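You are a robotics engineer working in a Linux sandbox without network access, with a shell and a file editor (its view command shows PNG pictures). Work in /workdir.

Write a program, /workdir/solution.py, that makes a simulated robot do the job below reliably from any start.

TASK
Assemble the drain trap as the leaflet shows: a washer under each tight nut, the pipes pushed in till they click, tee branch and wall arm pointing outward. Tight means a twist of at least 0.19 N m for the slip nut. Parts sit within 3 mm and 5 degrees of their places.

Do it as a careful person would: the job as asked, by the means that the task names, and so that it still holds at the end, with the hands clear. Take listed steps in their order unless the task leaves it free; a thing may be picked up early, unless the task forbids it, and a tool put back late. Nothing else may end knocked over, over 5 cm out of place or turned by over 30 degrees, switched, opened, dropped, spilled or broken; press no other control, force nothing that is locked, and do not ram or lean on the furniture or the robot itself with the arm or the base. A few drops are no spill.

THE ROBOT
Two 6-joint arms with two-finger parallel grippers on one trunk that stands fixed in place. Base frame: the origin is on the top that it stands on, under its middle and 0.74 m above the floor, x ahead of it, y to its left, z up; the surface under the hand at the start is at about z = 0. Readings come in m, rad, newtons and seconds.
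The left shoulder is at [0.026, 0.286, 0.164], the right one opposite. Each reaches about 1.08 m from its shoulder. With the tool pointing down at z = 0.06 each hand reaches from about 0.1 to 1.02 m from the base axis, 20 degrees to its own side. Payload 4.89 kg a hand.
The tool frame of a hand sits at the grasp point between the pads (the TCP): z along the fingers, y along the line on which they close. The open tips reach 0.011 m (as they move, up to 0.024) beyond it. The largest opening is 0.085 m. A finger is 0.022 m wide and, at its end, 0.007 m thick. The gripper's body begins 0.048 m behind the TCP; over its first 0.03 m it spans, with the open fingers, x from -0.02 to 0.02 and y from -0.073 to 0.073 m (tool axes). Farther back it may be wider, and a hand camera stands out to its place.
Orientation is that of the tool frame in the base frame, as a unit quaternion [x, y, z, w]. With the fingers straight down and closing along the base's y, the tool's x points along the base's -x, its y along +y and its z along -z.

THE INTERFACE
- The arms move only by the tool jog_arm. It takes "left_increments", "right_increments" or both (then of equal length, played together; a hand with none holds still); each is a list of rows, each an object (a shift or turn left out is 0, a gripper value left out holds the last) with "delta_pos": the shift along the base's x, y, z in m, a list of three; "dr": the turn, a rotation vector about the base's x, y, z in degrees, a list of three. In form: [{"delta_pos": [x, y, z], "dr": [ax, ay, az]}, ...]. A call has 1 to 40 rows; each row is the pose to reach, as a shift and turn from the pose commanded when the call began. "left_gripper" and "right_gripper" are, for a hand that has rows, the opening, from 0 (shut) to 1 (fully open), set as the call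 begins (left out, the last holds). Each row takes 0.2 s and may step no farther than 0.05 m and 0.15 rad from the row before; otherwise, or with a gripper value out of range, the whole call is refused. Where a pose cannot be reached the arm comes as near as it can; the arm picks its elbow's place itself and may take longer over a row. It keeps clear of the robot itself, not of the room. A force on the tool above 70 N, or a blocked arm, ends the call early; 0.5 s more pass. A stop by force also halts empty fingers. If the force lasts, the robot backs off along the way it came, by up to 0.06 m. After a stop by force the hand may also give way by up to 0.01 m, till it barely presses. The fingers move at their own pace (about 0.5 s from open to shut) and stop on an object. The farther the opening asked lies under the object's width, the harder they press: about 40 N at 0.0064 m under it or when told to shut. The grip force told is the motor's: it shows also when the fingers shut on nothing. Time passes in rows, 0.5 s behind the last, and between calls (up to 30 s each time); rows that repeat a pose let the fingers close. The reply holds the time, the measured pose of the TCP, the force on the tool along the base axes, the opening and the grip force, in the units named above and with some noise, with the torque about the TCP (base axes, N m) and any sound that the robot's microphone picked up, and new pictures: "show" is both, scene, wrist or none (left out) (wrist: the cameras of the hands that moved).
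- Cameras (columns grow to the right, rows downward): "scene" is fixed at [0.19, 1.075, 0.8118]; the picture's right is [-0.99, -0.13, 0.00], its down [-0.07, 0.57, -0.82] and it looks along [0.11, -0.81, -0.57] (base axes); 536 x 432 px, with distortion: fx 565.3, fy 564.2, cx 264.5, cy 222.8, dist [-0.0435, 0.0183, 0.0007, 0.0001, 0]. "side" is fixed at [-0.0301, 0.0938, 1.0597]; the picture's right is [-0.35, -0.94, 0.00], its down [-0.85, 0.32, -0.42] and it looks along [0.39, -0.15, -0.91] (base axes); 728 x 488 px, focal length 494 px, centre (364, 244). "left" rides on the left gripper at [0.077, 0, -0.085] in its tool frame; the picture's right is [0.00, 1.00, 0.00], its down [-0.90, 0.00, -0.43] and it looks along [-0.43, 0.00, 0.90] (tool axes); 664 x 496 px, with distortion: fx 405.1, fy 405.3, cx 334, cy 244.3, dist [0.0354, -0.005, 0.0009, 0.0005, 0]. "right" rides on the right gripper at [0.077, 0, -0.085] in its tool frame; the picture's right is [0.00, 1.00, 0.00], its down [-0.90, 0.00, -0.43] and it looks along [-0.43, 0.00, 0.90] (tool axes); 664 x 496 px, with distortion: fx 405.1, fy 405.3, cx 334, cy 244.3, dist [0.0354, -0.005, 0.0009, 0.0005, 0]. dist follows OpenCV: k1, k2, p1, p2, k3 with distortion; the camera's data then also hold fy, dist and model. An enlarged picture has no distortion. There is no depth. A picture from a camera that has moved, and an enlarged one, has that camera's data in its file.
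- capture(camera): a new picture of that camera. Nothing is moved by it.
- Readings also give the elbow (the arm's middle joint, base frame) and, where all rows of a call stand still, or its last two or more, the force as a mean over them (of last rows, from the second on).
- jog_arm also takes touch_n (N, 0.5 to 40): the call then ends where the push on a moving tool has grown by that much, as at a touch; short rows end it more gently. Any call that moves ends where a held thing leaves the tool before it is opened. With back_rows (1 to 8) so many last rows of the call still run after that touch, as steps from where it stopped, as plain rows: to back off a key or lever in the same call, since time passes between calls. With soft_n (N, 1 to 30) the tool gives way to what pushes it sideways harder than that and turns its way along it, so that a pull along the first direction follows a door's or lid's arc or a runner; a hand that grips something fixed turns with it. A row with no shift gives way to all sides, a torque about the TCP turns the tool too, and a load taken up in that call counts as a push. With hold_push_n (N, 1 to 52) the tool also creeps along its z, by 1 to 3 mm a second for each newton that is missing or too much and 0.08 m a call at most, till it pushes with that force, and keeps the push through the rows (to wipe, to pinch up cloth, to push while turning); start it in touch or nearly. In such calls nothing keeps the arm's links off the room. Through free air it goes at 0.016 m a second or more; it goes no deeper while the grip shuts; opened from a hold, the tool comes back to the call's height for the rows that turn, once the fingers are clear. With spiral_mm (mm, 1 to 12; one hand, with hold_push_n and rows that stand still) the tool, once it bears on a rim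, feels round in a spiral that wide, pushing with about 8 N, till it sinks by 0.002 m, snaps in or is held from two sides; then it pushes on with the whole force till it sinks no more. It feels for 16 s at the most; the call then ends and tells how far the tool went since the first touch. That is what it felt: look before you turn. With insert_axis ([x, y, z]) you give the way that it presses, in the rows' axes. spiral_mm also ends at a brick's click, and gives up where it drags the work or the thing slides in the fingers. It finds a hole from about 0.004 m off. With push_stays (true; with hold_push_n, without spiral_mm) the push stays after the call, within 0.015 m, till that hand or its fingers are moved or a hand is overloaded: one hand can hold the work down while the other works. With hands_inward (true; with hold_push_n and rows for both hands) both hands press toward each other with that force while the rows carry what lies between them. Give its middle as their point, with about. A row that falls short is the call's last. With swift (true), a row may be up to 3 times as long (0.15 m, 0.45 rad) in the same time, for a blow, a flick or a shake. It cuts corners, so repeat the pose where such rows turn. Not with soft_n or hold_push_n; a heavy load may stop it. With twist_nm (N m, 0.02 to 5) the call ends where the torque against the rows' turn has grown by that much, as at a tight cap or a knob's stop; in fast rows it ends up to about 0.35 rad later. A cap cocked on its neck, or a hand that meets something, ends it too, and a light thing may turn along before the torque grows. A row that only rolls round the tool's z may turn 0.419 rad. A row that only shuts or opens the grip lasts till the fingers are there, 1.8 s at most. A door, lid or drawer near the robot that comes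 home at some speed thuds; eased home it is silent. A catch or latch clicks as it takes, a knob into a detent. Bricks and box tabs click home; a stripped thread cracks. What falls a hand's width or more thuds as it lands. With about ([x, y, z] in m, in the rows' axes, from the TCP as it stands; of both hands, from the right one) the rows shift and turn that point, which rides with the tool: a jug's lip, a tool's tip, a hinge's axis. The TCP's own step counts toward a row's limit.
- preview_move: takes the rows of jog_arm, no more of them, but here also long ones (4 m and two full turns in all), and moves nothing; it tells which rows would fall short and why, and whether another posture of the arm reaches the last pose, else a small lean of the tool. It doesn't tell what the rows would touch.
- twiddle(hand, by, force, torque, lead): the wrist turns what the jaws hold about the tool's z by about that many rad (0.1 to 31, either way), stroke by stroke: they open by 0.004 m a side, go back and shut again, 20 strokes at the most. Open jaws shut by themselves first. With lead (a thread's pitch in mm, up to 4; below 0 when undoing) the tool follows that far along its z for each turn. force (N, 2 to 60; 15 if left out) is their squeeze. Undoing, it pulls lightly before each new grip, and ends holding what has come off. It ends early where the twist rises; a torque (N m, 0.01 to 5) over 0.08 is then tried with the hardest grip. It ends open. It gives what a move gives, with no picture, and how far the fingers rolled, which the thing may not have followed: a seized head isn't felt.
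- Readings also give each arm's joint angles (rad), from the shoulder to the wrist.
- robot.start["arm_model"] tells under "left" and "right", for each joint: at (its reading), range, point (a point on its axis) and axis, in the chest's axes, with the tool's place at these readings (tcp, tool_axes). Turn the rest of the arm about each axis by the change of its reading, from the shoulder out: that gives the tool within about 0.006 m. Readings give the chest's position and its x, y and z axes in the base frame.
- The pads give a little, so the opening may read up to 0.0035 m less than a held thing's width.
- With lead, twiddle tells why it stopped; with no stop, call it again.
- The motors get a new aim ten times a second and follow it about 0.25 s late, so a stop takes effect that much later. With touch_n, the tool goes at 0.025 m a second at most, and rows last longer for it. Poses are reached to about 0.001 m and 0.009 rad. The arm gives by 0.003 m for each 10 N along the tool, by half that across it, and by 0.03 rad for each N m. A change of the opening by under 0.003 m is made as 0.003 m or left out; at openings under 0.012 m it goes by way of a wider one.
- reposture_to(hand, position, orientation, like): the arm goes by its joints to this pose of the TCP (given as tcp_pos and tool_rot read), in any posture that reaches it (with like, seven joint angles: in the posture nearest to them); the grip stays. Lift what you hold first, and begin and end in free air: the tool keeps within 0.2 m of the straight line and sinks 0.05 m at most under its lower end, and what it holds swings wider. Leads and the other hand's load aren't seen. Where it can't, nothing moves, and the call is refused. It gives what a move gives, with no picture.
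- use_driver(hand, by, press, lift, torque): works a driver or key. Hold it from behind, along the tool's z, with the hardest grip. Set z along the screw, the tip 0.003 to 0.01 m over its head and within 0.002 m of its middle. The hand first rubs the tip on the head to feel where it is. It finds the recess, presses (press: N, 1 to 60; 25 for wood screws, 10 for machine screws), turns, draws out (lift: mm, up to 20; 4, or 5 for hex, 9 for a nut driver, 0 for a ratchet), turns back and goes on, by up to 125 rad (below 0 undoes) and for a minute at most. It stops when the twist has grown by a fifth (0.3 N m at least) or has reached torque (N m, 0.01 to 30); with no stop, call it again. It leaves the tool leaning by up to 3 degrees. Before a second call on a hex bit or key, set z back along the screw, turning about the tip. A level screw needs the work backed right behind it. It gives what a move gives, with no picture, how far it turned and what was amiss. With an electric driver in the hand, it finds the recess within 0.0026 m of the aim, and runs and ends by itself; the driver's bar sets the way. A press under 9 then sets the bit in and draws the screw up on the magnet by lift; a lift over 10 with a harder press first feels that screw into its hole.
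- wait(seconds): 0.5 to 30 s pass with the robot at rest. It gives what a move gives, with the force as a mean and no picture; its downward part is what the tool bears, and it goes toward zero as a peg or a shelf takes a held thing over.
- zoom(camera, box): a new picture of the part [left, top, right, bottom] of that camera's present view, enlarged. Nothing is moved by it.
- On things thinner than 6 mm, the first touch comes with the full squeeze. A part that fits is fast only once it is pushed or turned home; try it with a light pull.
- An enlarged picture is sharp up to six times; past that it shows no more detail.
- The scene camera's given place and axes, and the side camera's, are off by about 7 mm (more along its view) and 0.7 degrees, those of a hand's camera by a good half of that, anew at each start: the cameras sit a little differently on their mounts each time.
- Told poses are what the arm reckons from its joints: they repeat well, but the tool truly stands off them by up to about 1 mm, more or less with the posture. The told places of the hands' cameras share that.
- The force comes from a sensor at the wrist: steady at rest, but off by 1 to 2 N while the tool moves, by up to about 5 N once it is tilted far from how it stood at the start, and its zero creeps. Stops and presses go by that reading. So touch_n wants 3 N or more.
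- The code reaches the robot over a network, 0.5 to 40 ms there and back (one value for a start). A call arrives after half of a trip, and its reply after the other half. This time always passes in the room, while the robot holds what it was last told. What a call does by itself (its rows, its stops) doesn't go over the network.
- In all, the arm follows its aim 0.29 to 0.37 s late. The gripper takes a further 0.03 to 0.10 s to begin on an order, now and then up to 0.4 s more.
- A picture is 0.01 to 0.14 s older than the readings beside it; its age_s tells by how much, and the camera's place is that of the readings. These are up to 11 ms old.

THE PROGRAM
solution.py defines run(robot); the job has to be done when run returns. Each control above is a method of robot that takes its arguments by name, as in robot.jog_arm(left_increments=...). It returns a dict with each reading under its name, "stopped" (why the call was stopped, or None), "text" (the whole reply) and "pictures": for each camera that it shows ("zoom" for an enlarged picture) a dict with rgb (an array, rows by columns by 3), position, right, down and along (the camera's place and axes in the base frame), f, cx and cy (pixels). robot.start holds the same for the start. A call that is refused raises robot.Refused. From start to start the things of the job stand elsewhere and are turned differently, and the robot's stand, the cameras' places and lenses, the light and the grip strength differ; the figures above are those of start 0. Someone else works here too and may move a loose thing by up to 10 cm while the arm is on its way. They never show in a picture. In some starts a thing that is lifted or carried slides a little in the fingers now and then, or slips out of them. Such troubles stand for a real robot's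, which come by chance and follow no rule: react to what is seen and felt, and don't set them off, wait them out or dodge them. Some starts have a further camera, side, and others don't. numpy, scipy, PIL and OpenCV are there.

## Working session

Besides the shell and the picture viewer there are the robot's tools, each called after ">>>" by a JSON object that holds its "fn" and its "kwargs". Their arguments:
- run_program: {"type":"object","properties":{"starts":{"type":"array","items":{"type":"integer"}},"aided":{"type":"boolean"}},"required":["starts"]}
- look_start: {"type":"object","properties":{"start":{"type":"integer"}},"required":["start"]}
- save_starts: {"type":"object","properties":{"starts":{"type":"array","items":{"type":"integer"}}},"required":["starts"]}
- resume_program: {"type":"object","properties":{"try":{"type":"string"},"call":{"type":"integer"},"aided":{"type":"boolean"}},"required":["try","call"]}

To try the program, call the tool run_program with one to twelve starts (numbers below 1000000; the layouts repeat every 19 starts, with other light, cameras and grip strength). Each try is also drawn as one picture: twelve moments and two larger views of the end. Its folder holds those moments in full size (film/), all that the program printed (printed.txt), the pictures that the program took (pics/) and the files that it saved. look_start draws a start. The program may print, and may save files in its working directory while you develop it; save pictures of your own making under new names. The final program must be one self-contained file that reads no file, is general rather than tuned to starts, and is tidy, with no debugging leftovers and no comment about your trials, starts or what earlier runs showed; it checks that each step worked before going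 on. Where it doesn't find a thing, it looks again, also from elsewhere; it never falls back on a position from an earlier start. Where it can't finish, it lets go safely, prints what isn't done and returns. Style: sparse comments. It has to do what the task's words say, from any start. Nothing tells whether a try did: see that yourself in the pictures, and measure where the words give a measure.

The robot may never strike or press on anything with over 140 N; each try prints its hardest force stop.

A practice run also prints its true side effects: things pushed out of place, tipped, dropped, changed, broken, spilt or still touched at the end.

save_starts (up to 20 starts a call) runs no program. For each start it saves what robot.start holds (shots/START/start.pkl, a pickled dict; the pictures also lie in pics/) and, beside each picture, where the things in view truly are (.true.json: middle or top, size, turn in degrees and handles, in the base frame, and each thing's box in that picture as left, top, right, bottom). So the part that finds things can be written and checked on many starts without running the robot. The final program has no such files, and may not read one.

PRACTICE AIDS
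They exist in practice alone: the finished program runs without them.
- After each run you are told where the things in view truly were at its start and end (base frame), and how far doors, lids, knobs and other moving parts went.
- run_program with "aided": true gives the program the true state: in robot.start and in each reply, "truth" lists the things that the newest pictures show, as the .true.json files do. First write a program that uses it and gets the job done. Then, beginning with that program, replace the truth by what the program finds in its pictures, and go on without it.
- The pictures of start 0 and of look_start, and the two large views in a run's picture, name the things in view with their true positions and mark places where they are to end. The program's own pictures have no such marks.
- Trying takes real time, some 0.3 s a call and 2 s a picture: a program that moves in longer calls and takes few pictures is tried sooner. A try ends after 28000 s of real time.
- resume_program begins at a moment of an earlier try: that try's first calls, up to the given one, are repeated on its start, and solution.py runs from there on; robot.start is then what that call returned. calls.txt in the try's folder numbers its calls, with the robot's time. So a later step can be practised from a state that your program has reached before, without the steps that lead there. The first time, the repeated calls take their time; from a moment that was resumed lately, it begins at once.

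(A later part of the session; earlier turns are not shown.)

```bash
cd /workdir && cat src/e_find.py src/f_scene.py
```

```text
class Plan:
    """A picture redrawn as seen from above, true to scale at height z."""

    def __init__(self, pic, z, cell=1.0 * MM, margin=0.0):
        self.cell = cell
        xs, ys = np.arange(BENCH_X[0] - margin, BENCH_X[1] + margin, cell), np.arange(*BENCH_Y, cell)
        self.places = np.stack([*np.meshgrid(xs, ys, indexing='ij'), np.full((len(xs), len(ys)), z)], -1)
        uv = pic.project(self.places)
        self.seen = pic.inside(uv)
        image = channels(pic)
        if cell * pic.scale(pic.p + (pic.p[2] - z) * pic.R[:, 2]) > 1.5:
            image = cv2.GaussianBlur(image, (0, 0), 0.5 * cell * pic.f[0] / (pic.p[2] - z))
        self.image = sample(image, uv)

    def peaks(self, score, floor, count, apart):
        score, found = np.where(self.seen, score, -1.0), []
        while len(found) < count and score.max() > floor:
            i, j = np.unravel_index(score.argmax(), score.shape)
            found.append((float(score[i, j]), self.places[i, j], (i, j)))
            k = int(apart / self.cell)
            score[max(i - k, 0):i + k + 1, max(j - k, 0):j + k + 1] = -1.0
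        return found

    def offsets(self, reach):
        k = int(reach / self.cell)
        return np.mgrid[-k:k + 1, -k:k + 1] * self.cell

    def mean_over(self, image, weights):
        return cv2.filter2D(image.astype(np.float32), -1, weights.astype(np.float32), borderType=cv2.BORDER_CONSTANT)

    def grain(self, weights=(1, 1, 1)):
        return grain(self.image * weights) * self.seen

    def agreement(self, across, pattern):
        return self.mean_over(across.real, pattern.real) + self.mean_over(across.imag, pattern.imag)

    def rings(self, radii):
        """How well edges run round each place at these radii."""
        x, y = self.offsets(max(radii) + 3 * MM)
        band = sum(np.exp(-0.5 * ((np.hypot(x, y) - r) / (0.8 * MM)) ** 2) for r in radii)
        return self.agreement(self.grain(), band / band.sum() * np.exp(2j * np.arctan2(y, x)))

    def oblongs(self, image, length, width, margin, least=False):
        """For each place, the best contrast of an oblong there with its two flanks, and that oblong's heading."""
        x, y = self.offsets(np.hypot(length, width) / 2 + 1.5 * margin)
        scores, yaws = [], np.arange(0, 180, 5.0)
        for yaw in yaws:
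            c, s = heading(yaw)[:2]
            u, v = np.abs(x * c + y * s) - length / 2, y * c - x * s
            if least:
                bands = [(u < 0) & (np.abs(sign * v - width / 2 - d * margin / 2) < margin / 2) for sign in (1, -1) for d in (-1, 1)]
                a, b, c, d = (self.mean_over(image, band / band.sum()) for band in bands)
                scores.append(np.minimum(a - b, c - d))
            else:
                edge = np.maximum(u, np.abs(v) - width / 2)
                inner, outer = (edge < 0) & (edge > -margin), (edge > 0) & (edge < margin)
                scores.append(self.mean_over(image, inner / inner.sum() - outer / outer.sum()))
        return np.max(scores, 0), yaws[np.argmax(scores, 0)]


def tint(pic):
    """The colour of grey things in this picture."""
    image = channels(pic)[::4, ::4].reshape(-1, 3)
    return np.median(image[image[:, 0] > np.median(image[:, 0])], 0)


def guess_board(pic):
    plan = Plan(pic, BOARD_TOP, 3 * MM)
    wood = np.clip((plan.image - tint(pic)) @ WARMER / 0.3, 0, 1) * plan.seen
    score, yaw = plan.oblongs(wood, 0.19, 0.15, 0.015)
    return [Thing(BOARD, vec(*p[:2], TRAP_TOP), rz(yaw[at])) for _, p, at in plan.peaks(score, 0.3, 2, 0.1)]


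def guess_parts(pic, kind):
    z = TRAY_FLOOR + kind.length
    if kind is WALL_ARM:
        plan = Plan(pic, z, 2 * MM)
        score, yaw = plan.oblongs(plan.image @ vec(1, 1, 0), 0.12, 0.038, 0.01, least=True)
        return [(p - 0.06 * heading(a), a) for _, p, at in plan.peaks(score, 0.1, 2, 0.04) for a in (yaw[at], yaw[at] + 180)]
    plan = Plan(pic, z)
    if kind is WASHER:
        r = np.hypot(*plan.offsets(0.032))
        ring, beside = np.abs(r - 0.021) < 0.0025, np.abs(np.abs(r - 0.021) - 0.008) < 0.002
        found = plan.peaks(plan.mean_over(plan.image[..., 1], ring / ring.sum() - beside / beside.sum()), 0.12, 5, 0.03)
    else:
        radii = {NUT: (0.02, 0.0278), TEE: (0.0195, 0.025), TAILPIECE: (0.017, 0.0225)}[kind]
        found = plan.peaks(plan.rings(radii), 0.33, 6, 0.02)
    return [(p, 0.0) for _, p, _ in found]


def best_heading(pic, thing):
    def score(yaw):
        return Sight(pic, Thing(thing.shape, thing.p, rz(yaw))).scores(np.zeros((1, 3)), 1.5 * MM)[0]
    return max(np.arange(0, 360, 6.0), key=score)


def rough_parts(pic, kind):
    """Things in the picture that may be parts of this kind."""
    for p, yaw in guess_parts(pic, kind):
        part = Thing(kind.shape, p, rz(yaw))
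        if kind is WALL_ARM:
            part = locate([pic], part, span=(30, 6, 0), turn=(0, 0, 4), axes=part.R)
        part = locate([pic], part, span=(5, 5, 3), turn=(0, 0, 4 * (kind is WALL_ARM)))
        if kind is TEE and part.share > 0.25:
            part = locate([pic], Thing(kind.shape, part.p, rz(best_heading(pic, part))), span=(2, 2, 2), turn=(0, 0, 6))
        if part.share > 0.28:
            yield part


def novelties(pic, before, kind, known):
    """Places on the bench where something of this kind's colour shows, other than in an earlier picture or the known things."""
    plan, earlier = (Plan(view, 0.02, 2.5 * MM, 0.1) for view in (pic, before))
    change, colour = plan.image - earlier.image, plan.image - tint(pic)
    counts = pic.shows(plan.places) & before.shows(plan.places)
    if not counts.any():
        return []
    change -= np.median(change[counts], 0)
    if kind is WASHER:
        change = np.clip(np.minimum(change[..., 1], colour[..., 1]) / 0.25 - 0.5, 0, 1) * (colour[..., 1] > colour[..., 2])
    else:
        change = np.clip(np.linalg.norm(change, axis=-1) / 0.1 - 0.3, 0, 1) * (np.linalg.norm(colour[..., 1:], axis=-1) < 0.17)
        change *= colour[..., 0] > -0.45 if kind.is_pipe else np.abs(colour[..., 0] + 0.55) < 0.7
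    for middle in (middle for thing in known if kind is not WASHER for middle in thing.slices()[0]):
        counts &= ~in_line(pic.p, middle, plan.places, 0.032)
    score = gaussian_filter(change * counts, max(0.4 * kind.fallen.size, 0.019) / plan.cell)
    score *= score >= cv2.dilate(score, np.ones((5, 5)))
    return [p for _, p, _ in plan.peaks(score, 0.012 if kind is WASHER else 0.12, 4, kind.fallen.size)]


def rivals(pic, part, reach):
    """The ways in which a part may lie that is seen about there."""
    if part.kind.is_pipe and part.shape is not part.kind.fallen:
        return [part.turned(part.R @ rz(yaw) @ ry(tilt)) for yaw in (-8, 0, 8) for tilt in (0, 6)]
    axes, step = frame_of(pic.p - part.middle), part.shape.size / 12 / MM
    guesses = sweep(pic, Thing(part.kind.fallen, part.p, part.R), reach)
    return [locate([pic], guess, (), (step, step, 30), (10, 10, 8), axes) for guess in guesses]


def roughness(pic, points, part):
    """How much the picture shows, other than the part, at these points."""
    points = points[pic.shows(points) & ~part.hides(pic.p, points)]
    if len(points) < 20:
        return 0.1
    steps = np.array([(1, 0, 0), (-1, 0, 0), (0, 1, 0), (0, -1, 0)]) * MM
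    a, b, c, d = sample(channels(pic), pic.project(points + steps[:, None]))
    return float(np.mean(np.clip(np.linalg.norm(np.hstack([a - b, c - d]), axis=1) / 0.15 - 0.3, 0, 1)))


def in_line(eye, a, b, within=0.025):
    """Whether b lies before or behind a as seen from the eye."""
    return np.linalg.norm(np.cross(a - eye, b - eye), axis=-1) < within * np.linalg.norm(b - eye, axis=-1)


HAND_BODY = [(0, 0, -90, 38), (0, 0, -125, 42), (0, 0, -160, 45), (0, 0, -200, 45), (0, 0, -242, 55), (77, 0, -97, 28), (50, 0, -118, 25)]


def hand_balls(opening):
    """The hand as balls (x, y, z, radius) in the tool frame."""
    tip, y = tip_reach(opening) / MM, opening / 2 / MM
    balls = list(HAND_BODY)
    for s in (1, -1):
        balls += [(x, s * (y + 4), tip - z, 4.5) for x in (-7, 0, 7) for z in (4.5, 13)]
        balls += [(0, s * (y + 11), tip - 29, 12), (0, s * (y + 15), tip - 55, 16), (0, s * (46 + 0.24 * y), -66, 19)]
    return np.array(balls) * MM


def fingertips(pose, opening):
    return pose.world([(0, sign * (opening / 2 + 4 * MM), tip_reach(opening)) for sign in (1, -1)])


def base_gap(pose):
    """How much room the hand has to spare beside the other arm's base."""
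    balls = np.array([(0, 0, -20, 149), (0, 0, -100, 142), (0, 0, -180, 145), (0, 0, -242, 118),
                      (77, 0, -111, 101), (0, 70, -50, 120), (0, -70, -50, 120)]) * MM
    d = pose.world(balls[:, :3]) - OTHER_BASE
    return np.min(np.hypot(np.hypot(d[:, 0], d[:, 1]), np.maximum(d[:, 2], 0)) - balls[:, 3])


def clutter_height(x):
    """Beyond the work, the bench holds other people's things."""
    return np.clip((x - 0.37) * 1.6, 0, 0.28)


class Scene:
    """What stands on the bench and what the hand holds, and the ways that keep the hand clear of it."""

    def __init__(self, arm):
        self.arm = arm
        self.trap = None
        self.loose, self.fitted, self.homes = [], [], []
        self.held = None
        self.balked = []

    def assembly(self):
        return [part.on(self.trap) for part in self.fitted]

    def listed(self, kind):
        return [part for part in self.loose + self.assembly() if part.kind is kind]

    @contextmanager
    def supposing(self, part):
        """The scene as it would be with an empty hand and this part in it."""
        held, self.held = self.held, None
        self.loose.append(part)
        try:
            yield
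        finally:
            self.loose.remove(part)
            self.held = held

    def part_at(self, seat, kind):
        return next((part for part in self.fitted if part.kind is kind and np.linalg.norm(part.p - seat.p - kind.rest * UP) < 0.02), None)

    def columns(self, but=None):
        """Everything in the way as upright columns (x, y, radius, top), except for what stands at one place."""
        if not self.trap:
            return np.zeros((1, 4))
        low = np.array([(x, 0, 0.037, 0.062) for x in (-0.025, 0, 0.025)]
                       + [(x, y, 0.028, BOARD_TOP) for x in np.linspace(-0.07, 0.07, 5) for y in (-0.05, 0, 0.05)])
        low[:, :2] = self.trap.p[:2] + low[:, :2] @ self.trap.R[:2, :2].T
        groups = [(p, [(*p[:2], 0.026, TRAP_TOP)]) for p in self.trap.world([[-0.046, 0, 0], [0.046, 0, 0]])]
        for home in self.homes:
            cup, wedge = (*home.p[:2], 0.024, HOLDER_TOP), (*home.world([0.108, 0, 0])[:2], 0.02, home.p[2] - 0.015)
            if home.kind.is_pipe and not (self.held and but is not None and flat(home.p - but) < 0.012):
                low = np.vstack([low, cup, wedge] if home.kind is WALL_ARM else [low, cup])
        for part in self.loose + self.assembly():
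            middles, radii, rises = part.slices()
            groups.append((part.p, np.column_stack([middles[:, :2], radii, middles[:, 2] + rises])))
        return np.vstack([low] + [rows for p, rows in groups if but is None or flat(p - but) > 0.012])

    def bodies(self, pose, opening):
        """The hand and its load as rounded discs: middles, radii of the discs, roundings."""
        balls = hand_balls(opening)
        rows = np.column_stack([pose.world(balls[:, :3]), np.zeros(len(balls)), balls[:, 3]])
        if self.held:
            middles, radii, rises = self.held.on(pose).slices()
            rows = np.vstack([rows, np.column_stack([middles, radii - rises, rises])])
        return rows[:, :3], rows[:, 3], rows[:, 4]

    def cost(self, pose, opening, columns, room=12 * MM):
        """How awkward a pose is among these columns; infinite where it is out of reach or touches something."""
        posture = Posture(self.arm, pose)
        wrist, end, elbow, roll, stretch = posture.wrist, posture.end, posture.elbow, posture.roll, posture.stretch
        if abs(roll) > MAX_ROLL or not 0.15 < stretch < 0.805:
            return np.inf
        p, disc, round_ = self.bodies(pose, opening)
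        p, disc, round_ = np.vstack([posture.forearm(), p]), np.append(np.zeros(9), disc), np.append(np.full(9, 0.06), round_)
        columns = np.vstack([columns, MAST])
        beside = np.linalg.norm(p[:, None, :2] - columns[:, :2], axis=2) - columns[:, 2] - disc[:, None]
        above = p[:, 2:] - columns[:, 3]
        gap = (np.hypot(np.maximum(beside, 0), np.maximum(above, 0)) - round_[:, None]).min()
        gap = min(gap, np.min((p[:, 2] - round_)[:9 + len(HAND_BODY)]) - TRAY_RIM)
        if gap < 1.5 * MM:
            return np.inf
        clutter = np.max(clutter_height(p[:, 0] + disc + 0.7 * round_) - (p[:, 2] - round_))
        shelf = max(min(joint[0] + 0.06 - SHELF_X, joint[2] + 0.06 - SHELF_Z) for joint in (wrist, end, elbow))
        excess = np.array([(room - gap) / (0.4 * room), clutter / 0.015, shelf / 0.01, (0.005 - base_gap(pose)) / 0.003,
                           (abs(roll) - 130) / 30, (0.18 - stretch) / 0.02, (stretch - 0.76) / 0.02])
        ends = np.vstack([wrist, fingertips(pose, opening)])
        balked = sum(12 * np.exp(-np.sum((ends - at) ** 2, 1).min() / 0.017 ** 2) for at in self.balked)
        return np.sum(np.maximum(excess, 0) ** 2) + balked + self.crowding(pose)

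    def crowding(self, pose):
        """How awkwardly near the held part comes to the arm's own shoulder, which the robot does not see to."""
        if not self.held:
            return 0.0
        middles, radii, _ = self.held.on(pose).slices()
        gap = np.min(np.linalg.norm(middles - Posture(self.arm, pose).upper_arm()[:, None], axis=2) - radii) - 0.07
        return max((0.02 - gap) / 0.005, 0) ** 2

    def safe_height(self, pose, opening, margin=0.022):
        p, disc, round_ = self.bodies(pose, opening)
        columns = self.columns()
        near = np.linalg.norm(p[:, None, :2] - columns[:, :2], axis=2) < columns[:, 2] + (disc + round_ + margin)[:, None]
        floor = np.maximum(np.max(near * columns[:, 3], 1), TRAP_TOP) + margin
        floor = np.maximum(floor, clutter_height(p[:, 0] + disc + round_))
        return pose.p[2] + np.max(floor - (p[:, 2] - round_))

    def lifted(self, pose):
        return pose.at(max(pose.p[2], self.safe_height(pose, self.arm.width)))

    def climb(self):
        """Lifts the hand over everything, on a slant where the robot's own body is in the way."""
        arm, start, columns = self.arm, self.arm.aim, self.columns()

        def awkwardness(top):
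            costs = [min(self.cost(start.toward(top, t), arm.width, columns), 500) for t in np.linspace(0.1, 1, 8)]
            return np.mean(costs) + 20 * flat(top.p - start.p) + start.turn_to(top)

        top = self.lifted(start)
        if any(self.crowding(start.toward(top, t)) for t in np.linspace(0, 1, 6)) or not arm.can(top):
            tops = [self.lifted(Pose(start.p + out * heading(yaw), start.yaw, share * start.lean))
                    for out in (0.03, 0.08, 0.15) for yaw in range(-90, 91, 30) for share in (1, 0.5)]
            top = next((top for top in sorted(tops, key=awkwardness) if arm.can(top)), top)
        arm.go(top, step=0.02)

    def routes(self, goal):
        """Ways up, across and down to the goal, the best first."""
        start, ways = self.arm.aim, []
        ts = np.linspace(0, 1, int(np.clip(max(flat(goal.p - start.p) / 0.03, start.turn_to(goal) / 0.25) + 2, 2, 24)))
        for bow in (0.0, 0.07, 0.13):
            way = [start.toward(goal, t).moved(vec(bow * np.sin(np.pi * t), 0, 0)) for t in ts]
            z = np.array([self.lifted(pose).p[2] for pose in way])
            z = np.maximum.reduce([z, np.append(z[1:], 0), np.append(0, z[:-1])])
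            z = np.minimum(np.maximum.accumulate(z), np.maximum.accumulate(z[::-1])[::-1])
            ways.append([pose.at(height) for pose, height in zip(way, z)] + [goal])
        return sorted(ways, key=lambda way: int(max(map(self.crowding, way))))

    def reach(self, options, opening=None):
        """Takes (cost, poses) options, goes to the first pose of the best one whose poses can all be reached, and returns it."""
        options = [option for option in options if option[0] < np.inf]
        costs = np.array([option[0] for option in options])
        wrists = np.array([Posture(self.arm, option[1][-1]).wrist for option in options])
        for _ in range(min(len(options), 30)):
            i = int(costs.argmin())
            poses = options[i][1]
            for way in self.routes(poses[0]):
                if self.arm.can(*way, *poses[1:]):
                    self.arm.go(*way, opening=opening)
                    return options[i]
            note('  no', show(poses[-1]), 'cost %.1f' % costs[i], self.arm.why[:150].replace('\n', ' '))  #DEV
            costs += 2 * np.exp(-np.sum((wrists - wrists[i]) ** 2, 1) / 0.03 ** 2)
            costs[i] = np.inf
        raise Trouble('the place is out of reach')

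    def look(self, target, distance, pitch=25, yaws=None, spread=0.3):
        """Brings the hand's camera to bear on the target, from the first of the yaws if it can."""
        arm, columns, options = self.arm, self.columns(), []
        yaws = arm.aim.yaw + np.array([0, -30, 30, -60, 60, -100, 100, -140, 140, -180, 180]) if yaws is None else yaws
        for i, yaw in enumerate(yaws):
            for change in (0, -10, 10, -25):
                poses = [looking_at(target, yaw, distance + more, pitch + change) for more in np.arange(0, 0.25, 0.02)]
                for pose in [pose for pose in poses if self.safe_height(pose, arm.width) <= pose.p[2]][:1]:
                    farther = np.linalg.norm(pose.p - poses[0].p)
                    options.append((spread * i + abs(change) / 10 + farther / 0.06 + self.cost(pose, arm.width, columns), [pose]))
        self.reach([option for option in options if option[0] < 25])
```

```bash
cd /workdir && cat src/g_eyes.py
```

```text
class Eyes:
    """Finds the trap and the parts with the working hand's camera."""

    def __init__(self, scene):
        self.scene, self.arm = scene, scene.arm
        self.before = {}

    def survey(self, places=(0.25, 0.0, -0.27), yaws=(-170, 0)):
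        """Pictures of the bench, one after the other, each with the name of its view."""
        for yaw in yaws:
            for y in places:
                try:
                    self.scene.look(vec(0.24 if yaw else 0.29, y, 0), 0.4, 15, yaw + np.array([0, -20, 20, 45]), 1.0)
                except Trouble:
                    continue
                yield (yaw, y), self.arm.picture()
            places = places[::-1]

    def find_board(self):
        for _, pic in self.survey((-0.03, 0.2, -0.25), (0, -170)):
            for board in guess_board(pic):
                board = locate([pic], board, self.scene.assembly(), span=(8, 8, 0), turn=(0, 0, 4))
                note(' board found', show(board))  #DEV
                if board.share > 0.3:
                    return board
        raise Trouble('the trap is not to be seen')

    def calibrate(self):
        """Works out how the camera sits on the hand, and where the trap is, from views of its sockets."""
        trap, seen = self.scene.trap, []
        for yaw, distance, pitch in ((0, 0.22, 25), (90, 0.19, 0), (-30, 0.3, 20), (-90, 0.19, 5), (-130, 0.26, -10), (-190, 0.2, 15)):
            try:
                self.scene.look(trap.p, distance, pitch, yaw + np.array([0, -20, 20, -40]))
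            except Trouble:
                continue
            pic = self.arm.zoom(trap.p, 0.085)
            found = locate([pic], Thing(BARE_TRAP, trap.p, trap.R), span=(18, 18, 6), turn=(0, 0, 3))
            note(' cal', show(self.arm.pose), show(found))  #DEV
            if found.share > 0.45:
                seen.append((pic, (found.p - pic.p) @ pic.R, wrap(found.yaw - trap.yaw)))
        if len(seen) < 4:
            raise Trouble('the sockets are not to be seen')
        spread = np.array([0.004, 0.004, 0.005, 0.007, 0.007, 0.007, 0.02, 0.02, 0.001, 3.0])

        def model(x):
            x = x * spread
            for pic, _, _ in seen:
                pic.correct(x[:6])
            return [(pic, Thing(BARE_TRAP, trap.p + x[6:9], rz(trap.yaw + x[9])), ()) for pic, _, _ in seen]

        def misses(x):
            return np.concatenate([x] + [np.append(((thing.p - pic.p) @ pic.R - at) / vec(0.4, 0.4, 1.5) / MM, x[9] * spread[9] - turn)
                                         for (pic, thing, _), (_, at, turn) in zip(model(x), seen)])

        fit = Fit(model, 10, x=least_squares(misses, np.zeros(10), loss='soft_l1').x)
        note('calibrated', fit.x[:3] * spread[:3] * 1e3, np.degrees(fit.x[3:6] * spread[3:6]).round(2).tolist(), show(model(fit.x)[0][1]), 'share %.2f' % fit.share)  #DEV
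        if fit.share < 0.45:
            raise Trouble('the views of the sockets do not agree')
        self.arm.mount[:] = fit.x[:6] * spread[:6]
        self.scene.trap = model(fit.x)[0][1]

    def label_on(self, side, turn):
        """Whether a grey label covers the middle of this long side of the wooden board; None if the view does not tell."""
        trap, arm = self.scene.trap, self.arm
        face = trap.world([0, side * 0.075, -0.109])
        try:
            self.scene.look(face, 0.28, -8, wrap(trap.yaw - side * 90 + 55) - 55 + turn + np.array([0, -20, 20, -40, 40]))
        except Trouble:
            return None
        pic, warmth = arm.zoom(face, 0.09), []
        xs, zs = np.arange(-92, 93, 2.0), np.arange(-113, -104, 2.0)
        for grid in ((xs, [60 * side, 68 * side], [-100]), (xs[abs(xs) > 79], [75 * side], zs), (xs[abs(xs) < 68], [75 * side], zs)):
            points = trap.world(np.stack(np.meshgrid(*grid), -1).reshape(-1, 3) * MM)
            clear = pic.shows(points)
            if clear.sum() < 20:
                return None
            warmth.append(np.median(sample(channels(pic), pic.project(points[clear])) @ WARMER))
        top, ends, middle = warmth
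        note(' label', side, show(arm.pose), np.array(warmth) * 100)  #DEV
        if abs(top - ends) < 0.1 and (ends - middle > 0.15 or abs(ends - middle) < 0.07):
            return bool(ends - middle > 0.15)
        return None

    def orient_trap(self):
        """Seen from the board's label, socket A is the left one."""
        trap = self.scene.trap
        far = 1 if trap.R[0, 1] > 0 else -1
        for side, turn in ((far, 0), (-far, 0), (far, 30), (-far, -30)):
            labelled = self.label_on(side, turn)
            if labelled is not None:
                self.scene.trap = Thing(BARE_TRAP, trap.p, rz(trap.yaw + 180 * (labelled == (side > 0))))
                return
        raise Trouble('the label of the board is not to be seen')

    def list_parts(self):
        """Looks the bench over for the parts as they are laid out. Each must show in two views, which tells its height."""
        scene, seen = self.scene, []
        sockets = [scene.trap.world([x, 0, z]) for x in (-0.046, 0.046) for z in (-0.03, 0)]
        for view, pic in self.survey():
            self.before[view] = pic
            for part in (part for kind in KINDS for part in rough_parts(pic, kind)):
                if not any(in_line(pic.p, p, part.p) for p in sockets) and not any(
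                        other.kind is part.kind and other.share > 0.85 and flat(other.p - part.p) < 0.015 for other in seen):
                    seen.append(self.measure(part, (3, 3, 3), (0, 0, 3 * part.kind.keyed)))
                    note('     ?', part.kind.name, show(part), show(seen[-1]))  #DEV

        def second_best(part):
            return sorted([0, 0] + [locate([pic], part, span=(3, 3, 3)).share for pic in self.before.values()])[-2]

        scene.loose = []
        ranked = sorted(((part, second_best(part)) for part in seen if part.share > 0.55), key=lambda pair: -pair[0].share - pair[1])
        for part, support in ranked:
            if support > 0.3 and len(scene.listed(part.kind)) < part.kind.count and all(flat(other.p - part.p) > 0.04 for other in scene.loose):
                scene.loose.append(part)
                note('  ', part.kind.name, show(part), '%.2f' % support)  #DEV
        scene.homes = list(scene.loose)

    def glance(self, guess):
        """How a part would lie there, by one enlarged picture; the distance to it stays uncertain."""
        pic = self.arm.zoom(guess.middle, guess.shape.size + 0.02 + 0.02 * guess.kind.is_pipe)
        part = likeliest([pic], rivals(pic, guess), (12, 12, 24), frame_of(pic.p - guess.middle))
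        part.ray = pic.p - part.middle
        part.share -= 0.2 * (part.bottom < -0.025)
        note('  glance', part.kind.name, show(guess), '->', show(part))  #DEV
        return part

    def examine(self, part):
        """The whole pose of a part, from two close views."""
        pics = []
        for pitch, turns in ((25, (0, -30, 30, -60, 60, -100, 100, -140, 140)), (5, (-90, 90, -60, 60, -130, 130, 180, -180, 0))):
            self.scene.look(part.middle, 0.17 + part.shape.size, pitch, self.arm.aim.yaw + np.array(turns))
            pics.append(self.arm.zoom(part.middle, part.shape.size + 0.03))
        ray = pics[0].p - part.middle if part.kind.is_pipe else part.ray
        part = likeliest(pics, rivals(pics[0], part) + [part], (3, 3, 21), frame_of(ray))
        note('  examined', part.kind.name, show(part))  #DEV
        return part

    def sightings(self, kind, hint):
        """Whatever may be an unlisted part of this kind: first where the hint has it, then all over the bench."""
        scene = self.scene
        places = sorted((0.25, 0.0, -0.27), key=lambda y: abs(y - self.arm.aim.p[1]))
        if hint:
            with suppress(Trouble):
                scene.look(hint.middle, 0.26, 15)
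                yield self.glance(hint)
        for view, pic in self.survey(places):
            known, parts = [part.middle for part in scene.listed(kind)], []
            known += [vec(*home.p[:2], HOLDER_TOP) for home in scene.homes if home.kind.is_pipe and not kind.is_pipe]
            before = self.before.get(view, pic)
            fallen = fallen_pipes(pic, before, kind, scene.assembly()) if kind.is_pipe else fallen_rings(pic, before, kind)
            for guess in fallen + list(rough_parts(pic, kind)):
                if not any(in_line(pic.p, p, guess.middle) for p in known):
                    parts.append(self.glance(guess))
                    known += [guess.middle] * int(parts[-1].share > 0.6)
            yield from sorted(parts, key=lambda part: -part.share)

    def search(self, kind, hint=None):
        """Lists anew a part that has slipped from the fingers or is not where it was."""
        scene, found, tried = self.scene, [], []
        for part in self.sightings(kind, hint):
            if part.share < 0.45 or any(np.linalg.norm(part.middle - p) < 0.006 for p in tried):
                continue
            tried.append(part.middle)
            with suppress(Trouble):
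                part = self.examine(part)
                if part.bottom > -0.008 and all(np.linalg.norm(part.middle - other.middle) > 0.006 for other in scene.listed(kind)):
                    found.append(part)
            if found and found[-1].share > 0.56:
                break
        scene.loose += sorted((part for part in found if part.share > 0.45), key=lambda part: part.share)[-1:]

    def recheck_trap(self):
        scene, arm = self.scene, self.arm
        scene.look(scene.trap.p - 0.1 * UP, 0.36, 20)
        in_the_way = scene.assembly() + ([scene.held.on(arm.pose)] if scene.held else [])
        board = locate([arm.picture()], Thing(BOARD, scene.trap.p, scene.trap.R), in_the_way, span=(8, 8, 0), turn=(0, 0, 4))
        note(' board', show(board))  #DEV
        if board.share < 0.4:
            board = self.find_board()
            note(' board anew', show(board))  #DEV
        turn = wrap(2 * (board.yaw - scene.trap.yaw)) / 2
        if flat(board.p - scene.trap.p) > 2.5 * MM or abs(turn) > 1.2:
            scene.trap = Thing(BARE_TRAP, vec(*board.p[:2], scene.trap.p[2]), rz(scene.trap.yaw + turn))

    def measure(self, thing, span, turn=(0, 0, 0), axes=np.eye(3), others=()):
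        pic = self.arm.zoom(thing.middle, thing.shape.size + (max(span) + 3) * MM)
        return locate([pic], thing, others, span, turn, axes)

    def measure_loose(self, part, span, turn):
        """Measures a part that may have turned about its axis."""
        found = self.measure(part, span, turn)
        if not part.kind.keyed or found.share > 0.8:
            return found
        turned = [locate(found.pics, Thing(part.shape, part.p, part.R @ rz(a)), (), span, turn) for a in range(-36, 37, 8)]
        return max([found] + [other for other in turned if other.share > found.share + 0.06], key=lambda other: other.share)

    def measure_held(self, slack):
        """Looks how the part sits between the fingers; slack (mm) is how far it may have slid."""
        scene, pose = self.scene, self.arm.pose
        guess, y = scene.held.on(pose), pose.R[:, 1]
        axes = np.stack([unit(np.cross(y, UP)), y, unit(np.cross(np.cross(y, UP), y))], 1)
        part = self.measure(guess, (slack, 1.5, slack), (0.7, slack, 3 * guess.kind.keyed), axes)
        least = 0.45
        if part.share < 0.6 and slack > 5:
            pivot = pose.world([0, 0, 0.011])
            swung = [Thing(guess.shape, pivot + R @ (guess.p - pivot), R @ guess.R @ rz(roll))
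                     for R in (rot(y * np.radians(a)) for a in range(-90, 91, 9)) for roll in (0, -15, 15)[:1 + 2 * guess.kind.keyed]]
            best = max((locate(part.pics, other, (), (10, 1.5, 10), (0.7, 6, 6), axes) for other in swung), key=lambda other: other.share)
            if best.share > part.share + 0.12:
                part, least = best, 0.6
        note(' held', show(part), 'change', (part.within(pose).p - scene.held.p) * 1e3)  #DEV
        if part.share > least:
            scene.held = part.within(pose)
        return part.share > least
```

```bash
cd /workdir && cat src/h_hand.py
```

```text
def holding(held, part, near_yaw):
    """The tool pose at which a part that sits in the hand like held stands like part."""
    R = part.R @ held.R.T
    return Pose.of(part.p - R @ held.p, R, near_yaw)


class Grip:
    """How a part sits in the hand. A makeshift grip only serves to lay the part down anew."""

    def __init__(self, held, width, play, sideways, makeshift):
        self.held, self.width, self.play, self.sideways, self.makeshift = held, width, play, sideways, makeshift
        self.on_top = not (sideways or makeshift)

    def on(self, part, near_yaw=0.0):
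        return holding(self.held, part, near_yaw)


def grip_round(kind, offset, pitch=0):
    """The hand is turned round the part's axis by offset and pitched against it (degrees).
    Past 45 degrees it takes the part from the side, past 90 from below."""
    sideways, inverted = 45 < abs(pitch) <= 90, abs(pitch) > 90
    width, bite = np.array((kind.side if sideways else kind.top)[:2]) * MM
    c, s = np.cos(np.radians(pitch)), abs(np.sin(np.radians(pitch)))
    crossing = vec(-7 * MM * np.sign(pitch) * c, 0, tip_reach(width) - 10 * MM * s * s)
    depth = bite - (11 - 7 * abs(c) + 10 * s * abs(c)) * s * MM
    pose = Pose.pitched(-(kind.length - depth if inverted else depth) * UP, offset, pitch)
    held = Thing(kind.free, np.zeros(3)).within(pose.moved(-pose.R @ crossing))
    return Grip(held, width, min(bite / 3, 4 * MM), sideways, inverted)


def layings(held):
    """The hand's best pitches for laying the held part down, a pipe flat and a ring on its edge, each after its cost."""
    def cost(pitch):
        part = held.on(Pose.pitched(np.zeros(3), 0, pitch))
        return (300 * (part.middle[2] - part.bottom) if part.kind.is_pipe else 25 * abs(part.axis[2])) + abs(pitch) / 60

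    best = min(range(-60, 61, 2), key=cost)
    return [(cost(pitch), pitch) for pitch in best * np.array([1, 0.8, 0.6])[:1 + 2 * (abs(best) > 30)]]


def makeshift_grips(part):
    """Grips across any straight stretch of a pipe that keep the hand clear of the rest of it, with their costs."""
    for x, z, slope, width in part.kind.stretches:
        along, width = part.R @ ry(slope)[:, 2], width * MM
        balls = np.vstack([hand_balls(width + 2 * MM), hand_balls(part.kind.opening)])
        for yaw in bearing(along) + np.arange(0, 360, 180 if flat(along) > 0.15 else 30):
            for pitch in (-36, -18, 0, 18, 36):
                pose = Pose.pitched(part.world(vec(x, 0, z) * MM), yaw, pitch)
                pose = pose.moved((10 * MM - tip_reach(width)) * pose.R[:, 2])
                way = pose.world(balls[:, :3]) + np.arange(0, 0.1, 0.015)[:, None, None] * UP
                if np.all(part.distances(way) > balls[:, 3]):
                    held = part.within(pose)
                    yield Grip(held, width, 4 * MM, False, True), 16 + 15 * (part.tilt < 15) + layings(held)[0][0] + 60 * flat(pose.p - part.middle)


def grips_for(part):
    """The grips that suit a part as it lies, with their costs."""
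    kind, pitches = part.kind, []
    if part.tilt < 70:
        pitches += [(pitch, kind.top, abs(pitch) / (8 if pitch > 0 else 4)) for pitch in kind.pitches]
    if part.tilt < 140 and (part.tilt > 30 or kind.is_pipe):
        pitches += [(pitch, kind.side, cost + 15 * (part.tilt < 30)) for pitch, cost in ((55, 8), (65, 7), (75, 9), (90, 13))]
    if part.tilt > 110 and kind is NUT:
        pitches += [(pitch, kind.top, 12 + cost) for pitch, cost in ((140, 0), (148, 1), (156, 4), (-116, 0), (-124, 0), (-132, 2))]
    grips = [(grip_round(kind, offset, pitch), cost + extra) for pitch, way, cost in pitches for offset, extra in way[2]]
    return grips + list(makeshift_grips(Thing(kind.fallen, part.p, part.R)))


class Hand:
    """Takes, carries and sets down parts."""

    def __init__(self, eyes):
        self.eyes, self.scene, self.arm = eyes, eyes.scene, eyes.arm
        self.kind, self.grip, self.gripped = WASHER, None, 0.0

    def snags(self, part, pose):
        """The cost of what the close views of a fallen part show where the fingertips would come down."""
        x, y = np.mgrid[-13:14:2, 0:11:2].reshape(2, -1) * MM
        opening = part.kind.opening
        tips = [pose.world(np.column_stack([x, sign * (opening / 2 + y), 0 * x + tip_reach(opening)])) for sign in (1, -1)]
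        return 30 * sum(roughness(part.pics[0], points, part) for points in tips)

    def ways_to_take(self, part, end=None, detour=20):
        """A grip with which the wrist cannot bring the part to its end costs detour more."""
        scene, kind, fallen = self.scene, part.kind, part.shape is part.kind.fallen
        columns, at_end = scene.columns(part.p), scene.columns(end and end.p)
        for grip, cost in grips_for(part):
            pose = grip.on(part)
            if np.linalg.norm(pose.lean) > 66 or fingertips(pose, grip.width)[:, 2].min() < part.bottom + 2 * MM:
                continue
            cost += (np.linalg.norm(pose.lean) / 25) ** 2 + 20 * pose.R[2, 1] ** 2 + (self.snags(part, pose) - 40 if fallen else 0)
            for pose in pose.spun():
                extra = abs(pose.yaw + 60) / 200 + scene.cost(pose, kind.opening, columns)
                if extra < np.inf and end and kind.keyed and grip.on_top:
                    lasts = grip.on(end).spun() if detour < np.inf else [grip.on(end, pose.yaw)]
                    extra += min([scene.cost(last, kind.width, at_end) for last in lasts] + [detour])
                if extra < np.inf:
                    yield cost + extra, [scene.lifted(pose), pose], part, grip

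    def close_on(self, ways, kind):
        """Closes the fingers on the part that is easiest to take, and returns it as listed."""
        scene, arm, self.kind = self.scene, self.arm, kind
        _, (_, pose), listed, grip = scene.reach(ways, kind.opening)
        fallen = listed.shape is kind.fallen

        def sight(part, span, turn, least):
            seen = (self.eyes.measure_loose if turn > 3 else self.eyes.measure)(part, span, turn * np.array([fallen, fallen, fallen or kind.keyed]))
            note('take', kind.name, show(arm.pose), 'part', show(seen))  #DEV
            if seen.share < least:
                if listed in scene.loose:
                    scene.loose.remove(listed)
                raise Missing(kind, listed)
            part = seen if seen.share > 0.45 else part
            return part, grip.on(part, pose.yaw)

        part, pose = sight(listed, (8, 8, 3), 3 if fallen else 6, 0.35 if fallen else 0.5)
        arm.go(pose.at(arm.aim.p[2]))
        if not arm.move(pose, step=0.005, touch_n=6):
            short = arm.pose.p[2] - pose.p[2]
            note(' short', short * 1e3, arm.force, arm.torque.tolist())  #DEV
            if short > grip.play:
                scene.balked += list(fingertips(pose, kind.opening))
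                arm.go(scene.lifted(arm.aim), step=0.01)
                sight(part, (3, 3, 3), 2, 0.45)
                raise Trouble(f'the fingers cannot get round the {kind.name}')
            arm.shift(0.7 * MM * UP)
        elif np.linalg.norm(arm.pose.p - arm.aim.p) > 2.5 * MM:
            scene.balked.append(Posture(arm, arm.aim).wrist)
            raise Trouble(f'the {kind.name} is out of reach')
        part, pose = sight(part, (4, 4, 1), 1 if fallen else 2, 0.25)
        if flat(pose.p - arm.pose.p) > 0.9 * MM:
            arm.move(pose.at(arm.aim.p[2]), step=0.001, touch_n=6)
        arm.grip(grip.width - 0.012)
        note(' closed', show(arm.pose), arm.width * 1e3, arm.force, arm.reply['left_gripper_force'])  #DEV
        if abs(arm.width - grip.width) > 4 * MM:
            arm.grip(kind.opening)
            scene.balked += list(fingertips(pose, kind.opening))
            raise Trouble(f'the fingers have missed the {kind.name}')
        listed.p, listed.R = part.p, part.R
        scene.held = Thing(kind.free if grip.on_top else kind.fallen, part.p, part.R).within(arm.pose)
        scene.held.p[1] = 0
        self.grip, self.gripped = grip, arm.width
        return listed

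    def pick(self, kind, parts, end=None):
        self.scene.loose.remove(self.close_on([way for part in parts for way in self.ways_to_take(part, end)], kind))
        self.arm.go(self.arm.aim.moved(0.035 * UP), step=0.008)
        self.scene.climb()
        if self.grip.makeshift:
            raise Missing(kind, self.lay_down())
        if self.grip.sideways:
            self.eyes.measure_held(10)

    def has_part(self):
        return bool(self.scene.held) and self.arm.width > self.gripped - 8 * MM

    def vacant(self, kinds):
        """The places on the trays that parts of these kinds have left."""
        return [home for home in self.scene.homes if home.kind in kinds
                and all(part is not home and flat(part.middle - home.p) > 0.055 for part in self.scene.loose)]

    def lay_down(self):
        """Lays the held part on its side, to be taken anew, and returns it as it should lie."""
        scene, arm, held = self.scene, self.arm, self.scene.held
        columns, options = scene.columns(), []
        places = [(home.p[:2], 0) for home in self.vacant((NUT, WASHER))]
        places += [((x, y), 3) for x in (0.2, 0.28, 0.36) for y in np.arange(-0.2, 0.45, 0.06)]
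        for (first, pitch), (place, second), yaw in product(layings(held), places, range(-270, 180, 20)):
            pose = Pose.pitched(np.zeros(3), yaw, pitch)
            pose = pose.moved(vec(*place, TRAY_FLOOR) - vec(*held.on(pose).middle[:2], held.on(pose).bottom))
            cost = first + second + scene.cost(pose, arm.width, columns, 0.025) + flat(pose.p - arm.aim.p)
            if cost < np.inf:
                way = [scene.lifted(pose), pose, self.drawn_back(pose), scene.lifted(self.drawn_back(pose))]
                options.append((cost + scene.crowding(pose.moved(0.08 * UP)), way))
        pose = scene.reach(options)[1][1]
        arm.move(pose.moved(0.02 * UP), step=0.005, touch_n=5) and arm.move(pose.moved(-0.008 * UP), step=0.002, touch_n=3)
        part = held.on(arm.pose)
        note(' laid', show(arm.pose), show(part), arm.stopped)  #DEV
        arm.shift(0.4 * MM * UP)
        self.let_go()
        return part

    def bring(self, end, yaws, aside):
        """Brings the held part upright over its end, or that far aside of it, at the best of the (yaw, cost) pairs."""
        scene, width, options = self.scene, self.arm.width, []
        columns, at_end = scene.columns(), scene.columns(end)
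        for yaw, extra in yaws or [(yaw, 0) for yaw in range(0, 360, 20)]:
            for pose in holding(scene.held, Thing(None, end, rz(yaw)), 0).spun():
                cost = extra + scene.cost(pose, width, at_end) + abs(pose.yaw + 60) / 100
                if cost == np.inf:
                    continue
                first = scene.lifted(pose.moved(aside * heading(pose.yaw)))
                way = [first, pose.at(max(first.p[2], scene.lifted(pose).p[2])), pose]
                cost += scene.cost(first, width, columns)
                with scene.supposing(scene.held.on(pose)):
                    way += [self.drawn_back(pose), scene.lifted(self.drawn_back(pose))]
                    cost += max(scene.cost(after, self.kind.opening, at_end) for after in way[-2:])
                options.append((cost, way, yaw))
        return scene.reach(options)[2]

    def lower(self, end, yaw, travel, ground):
        """Lowers the held part by travel to its end, feeling for the opening if it lands on a rim, but not so far that the
        fingertips would come below ground. Returns how much of that way is left."""
        scene, arm = self.scene, self.arm

        def above(height):
            return holding(scene.held, Thing(None, end + height * UP, rz(yaw)), arm.aim.yaw)

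        def gap():
            if not self.has_part():
                raise Missing(scene.held.kind)
            note('  gap', (arm.pose.p - above(0).p) * 1e3, arm.force, bool(arm.stopped))  #DEV
            return arm.pose.p[2] - above(0).p[2]

        arm.go(above(0).at(max(arm.aim.p[2], above(travel + 0.014).p[2])), above(travel + 0.014))
        self.eyes.measure_held(3)
        corners = above(0).world([(x, 0, tip_reach(arm.width)) for x in (-0.011, 0.011)])
        short = max(ground - corners[:, 2].min(), -0.005)
        if short > travel / 2:
            arm.move(above(short + 0.5 * MM), step=0.002, touch_n=3)
            return max(gap() - short - MM, 0)
        arm.go(above(travel + 0.003))
        for touch in (3, 5):
            on_rim = not arm.move(above(travel - 0.006), step=0.001, touch_n=touch) and gap() > travel - min(0.004, travel / 2)
            if not on_rim:
                break
        if on_rim:
            arm.jog([arm.aim] * 3, hold_push_n=8, spiral_mm=3 + self.grip.sideways, insert_axis=[0, 0, -1])
            arm.move(above(0).moved(arm.pose.p - above(0).p), turn=0.02)
            note('  spiral', arm.reply['text'][-160:].replace('\n', ' | '))  #DEV
        elif not arm.stopped or gap() > 0.004:
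            if arm.move(above(short if self.kind.is_pipe else -0.004), step=0.002, touch_n=5) and (short < -0.004 or not self.kind.is_pipe):
                gap()
                raise Shifted()
        return gap()

    def set_in(self, seat, yaws=None):
        """Sets the held part into its seat and keeps hold of it; returns where it is to end, and its yaw."""
        scene, kind = self.scene, self.scene.held.kind
        mouth = Thing(kind.mouth, scene.trap.world(seat.p))
        yaw = self.bring(mouth.p + kind.rest * UP, yaws, 0 if self.grip.sideways else 0.058)
        if not self.grip.sideways:
            held = [scene.held.on(self.arm.pose)]
            seen = self.eyes.measure(mouth, (8, 8, 1), others=held)
            note(' seat', show(self.arm.pose), show(seen), 'change', (seen.p - mouth.p) * 1e3)  #DEV
            if seen.share < 0.45 and kind is NUT and locate(seen.pics, Thing(SOCKET, mouth.p), held, (8, 8, 1)).share > 0.7:
                scene.fitted.remove(scene.part_at(seat, WASHER))
                raise Missing(WASHER)
            if seen.share < 0.45:
                raise Shifted()
            mouth = seen
        axis = scene.held.axis
        if not self.eyes.measure_held(10) or axis @ scene.held.axis < np.cos(np.radians(12)):
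            raise Trouble(f'the {kind.name} is askew in the fingers')
        end = mouth.p + kind.rest * UP
        gap = self.lower(end, yaw, kind.travel, mouth.p[2] + {WASHER: 0, NUT: -0.02}.get(kind, NUT_TIGHT + MM))
        if gap > kind.travel - min(0.008, kind.travel / 2):
            raise Trouble(f'the {kind.name} does not go in')
        return end, yaw

    def drawn_back(self, pose):
        return pose.moved(-(0.05 if pose.sideways else self.kind.top[1] * MM + 0.02) * pose.R[:, 2])

    def let_go(self):
        scene, arm = self.scene, self.arm
        arm.resume()
        arm.grip(max(self.kind.opening, arm.width))
        scene.held = None
        if not arm.move(self.drawn_back(arm.aim), step=0.01):
            scene.climb()

    def put_down(self, home=None):
        """Sets the held part down at this place on a tray, else at the nearest free one of its kind."""
        scene, kind = self.scene, self.scene.held.kind
        if not self.grip.on_top:
            return self.eyes.search(kind, self.lay_down())
        home = home or min(self.vacant([kind]), key=lambda home: flat(home.p - self.arm.aim.p), default=None)
        if not home:
            raise Trouble(f'there is no room for the {kind.name}')
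        end = vec(*home.p[:2], TRAY_FLOOR + kind.length)
        yaw = self.bring(end, [(home.yaw, 0)] * int(kind.keyed), 0.0)
        self.eyes.measure_held(10)
        if not kind.is_pipe:
            self.arm.move(holding(scene.held, Thing(None, end - 0.005 * UP, rz(yaw)), self.arm.aim.yaw), step=0.004, touch_n=3)
        elif self.lower(end, yaw, 0.027, HOLDER_TOP + MM) > 0.012:
            raise Trouble(f'the {kind.name} cannot be set down')
        scene.loose.append(Thing(kind.shape, end, rz(yaw)))
        self.let_go()
```

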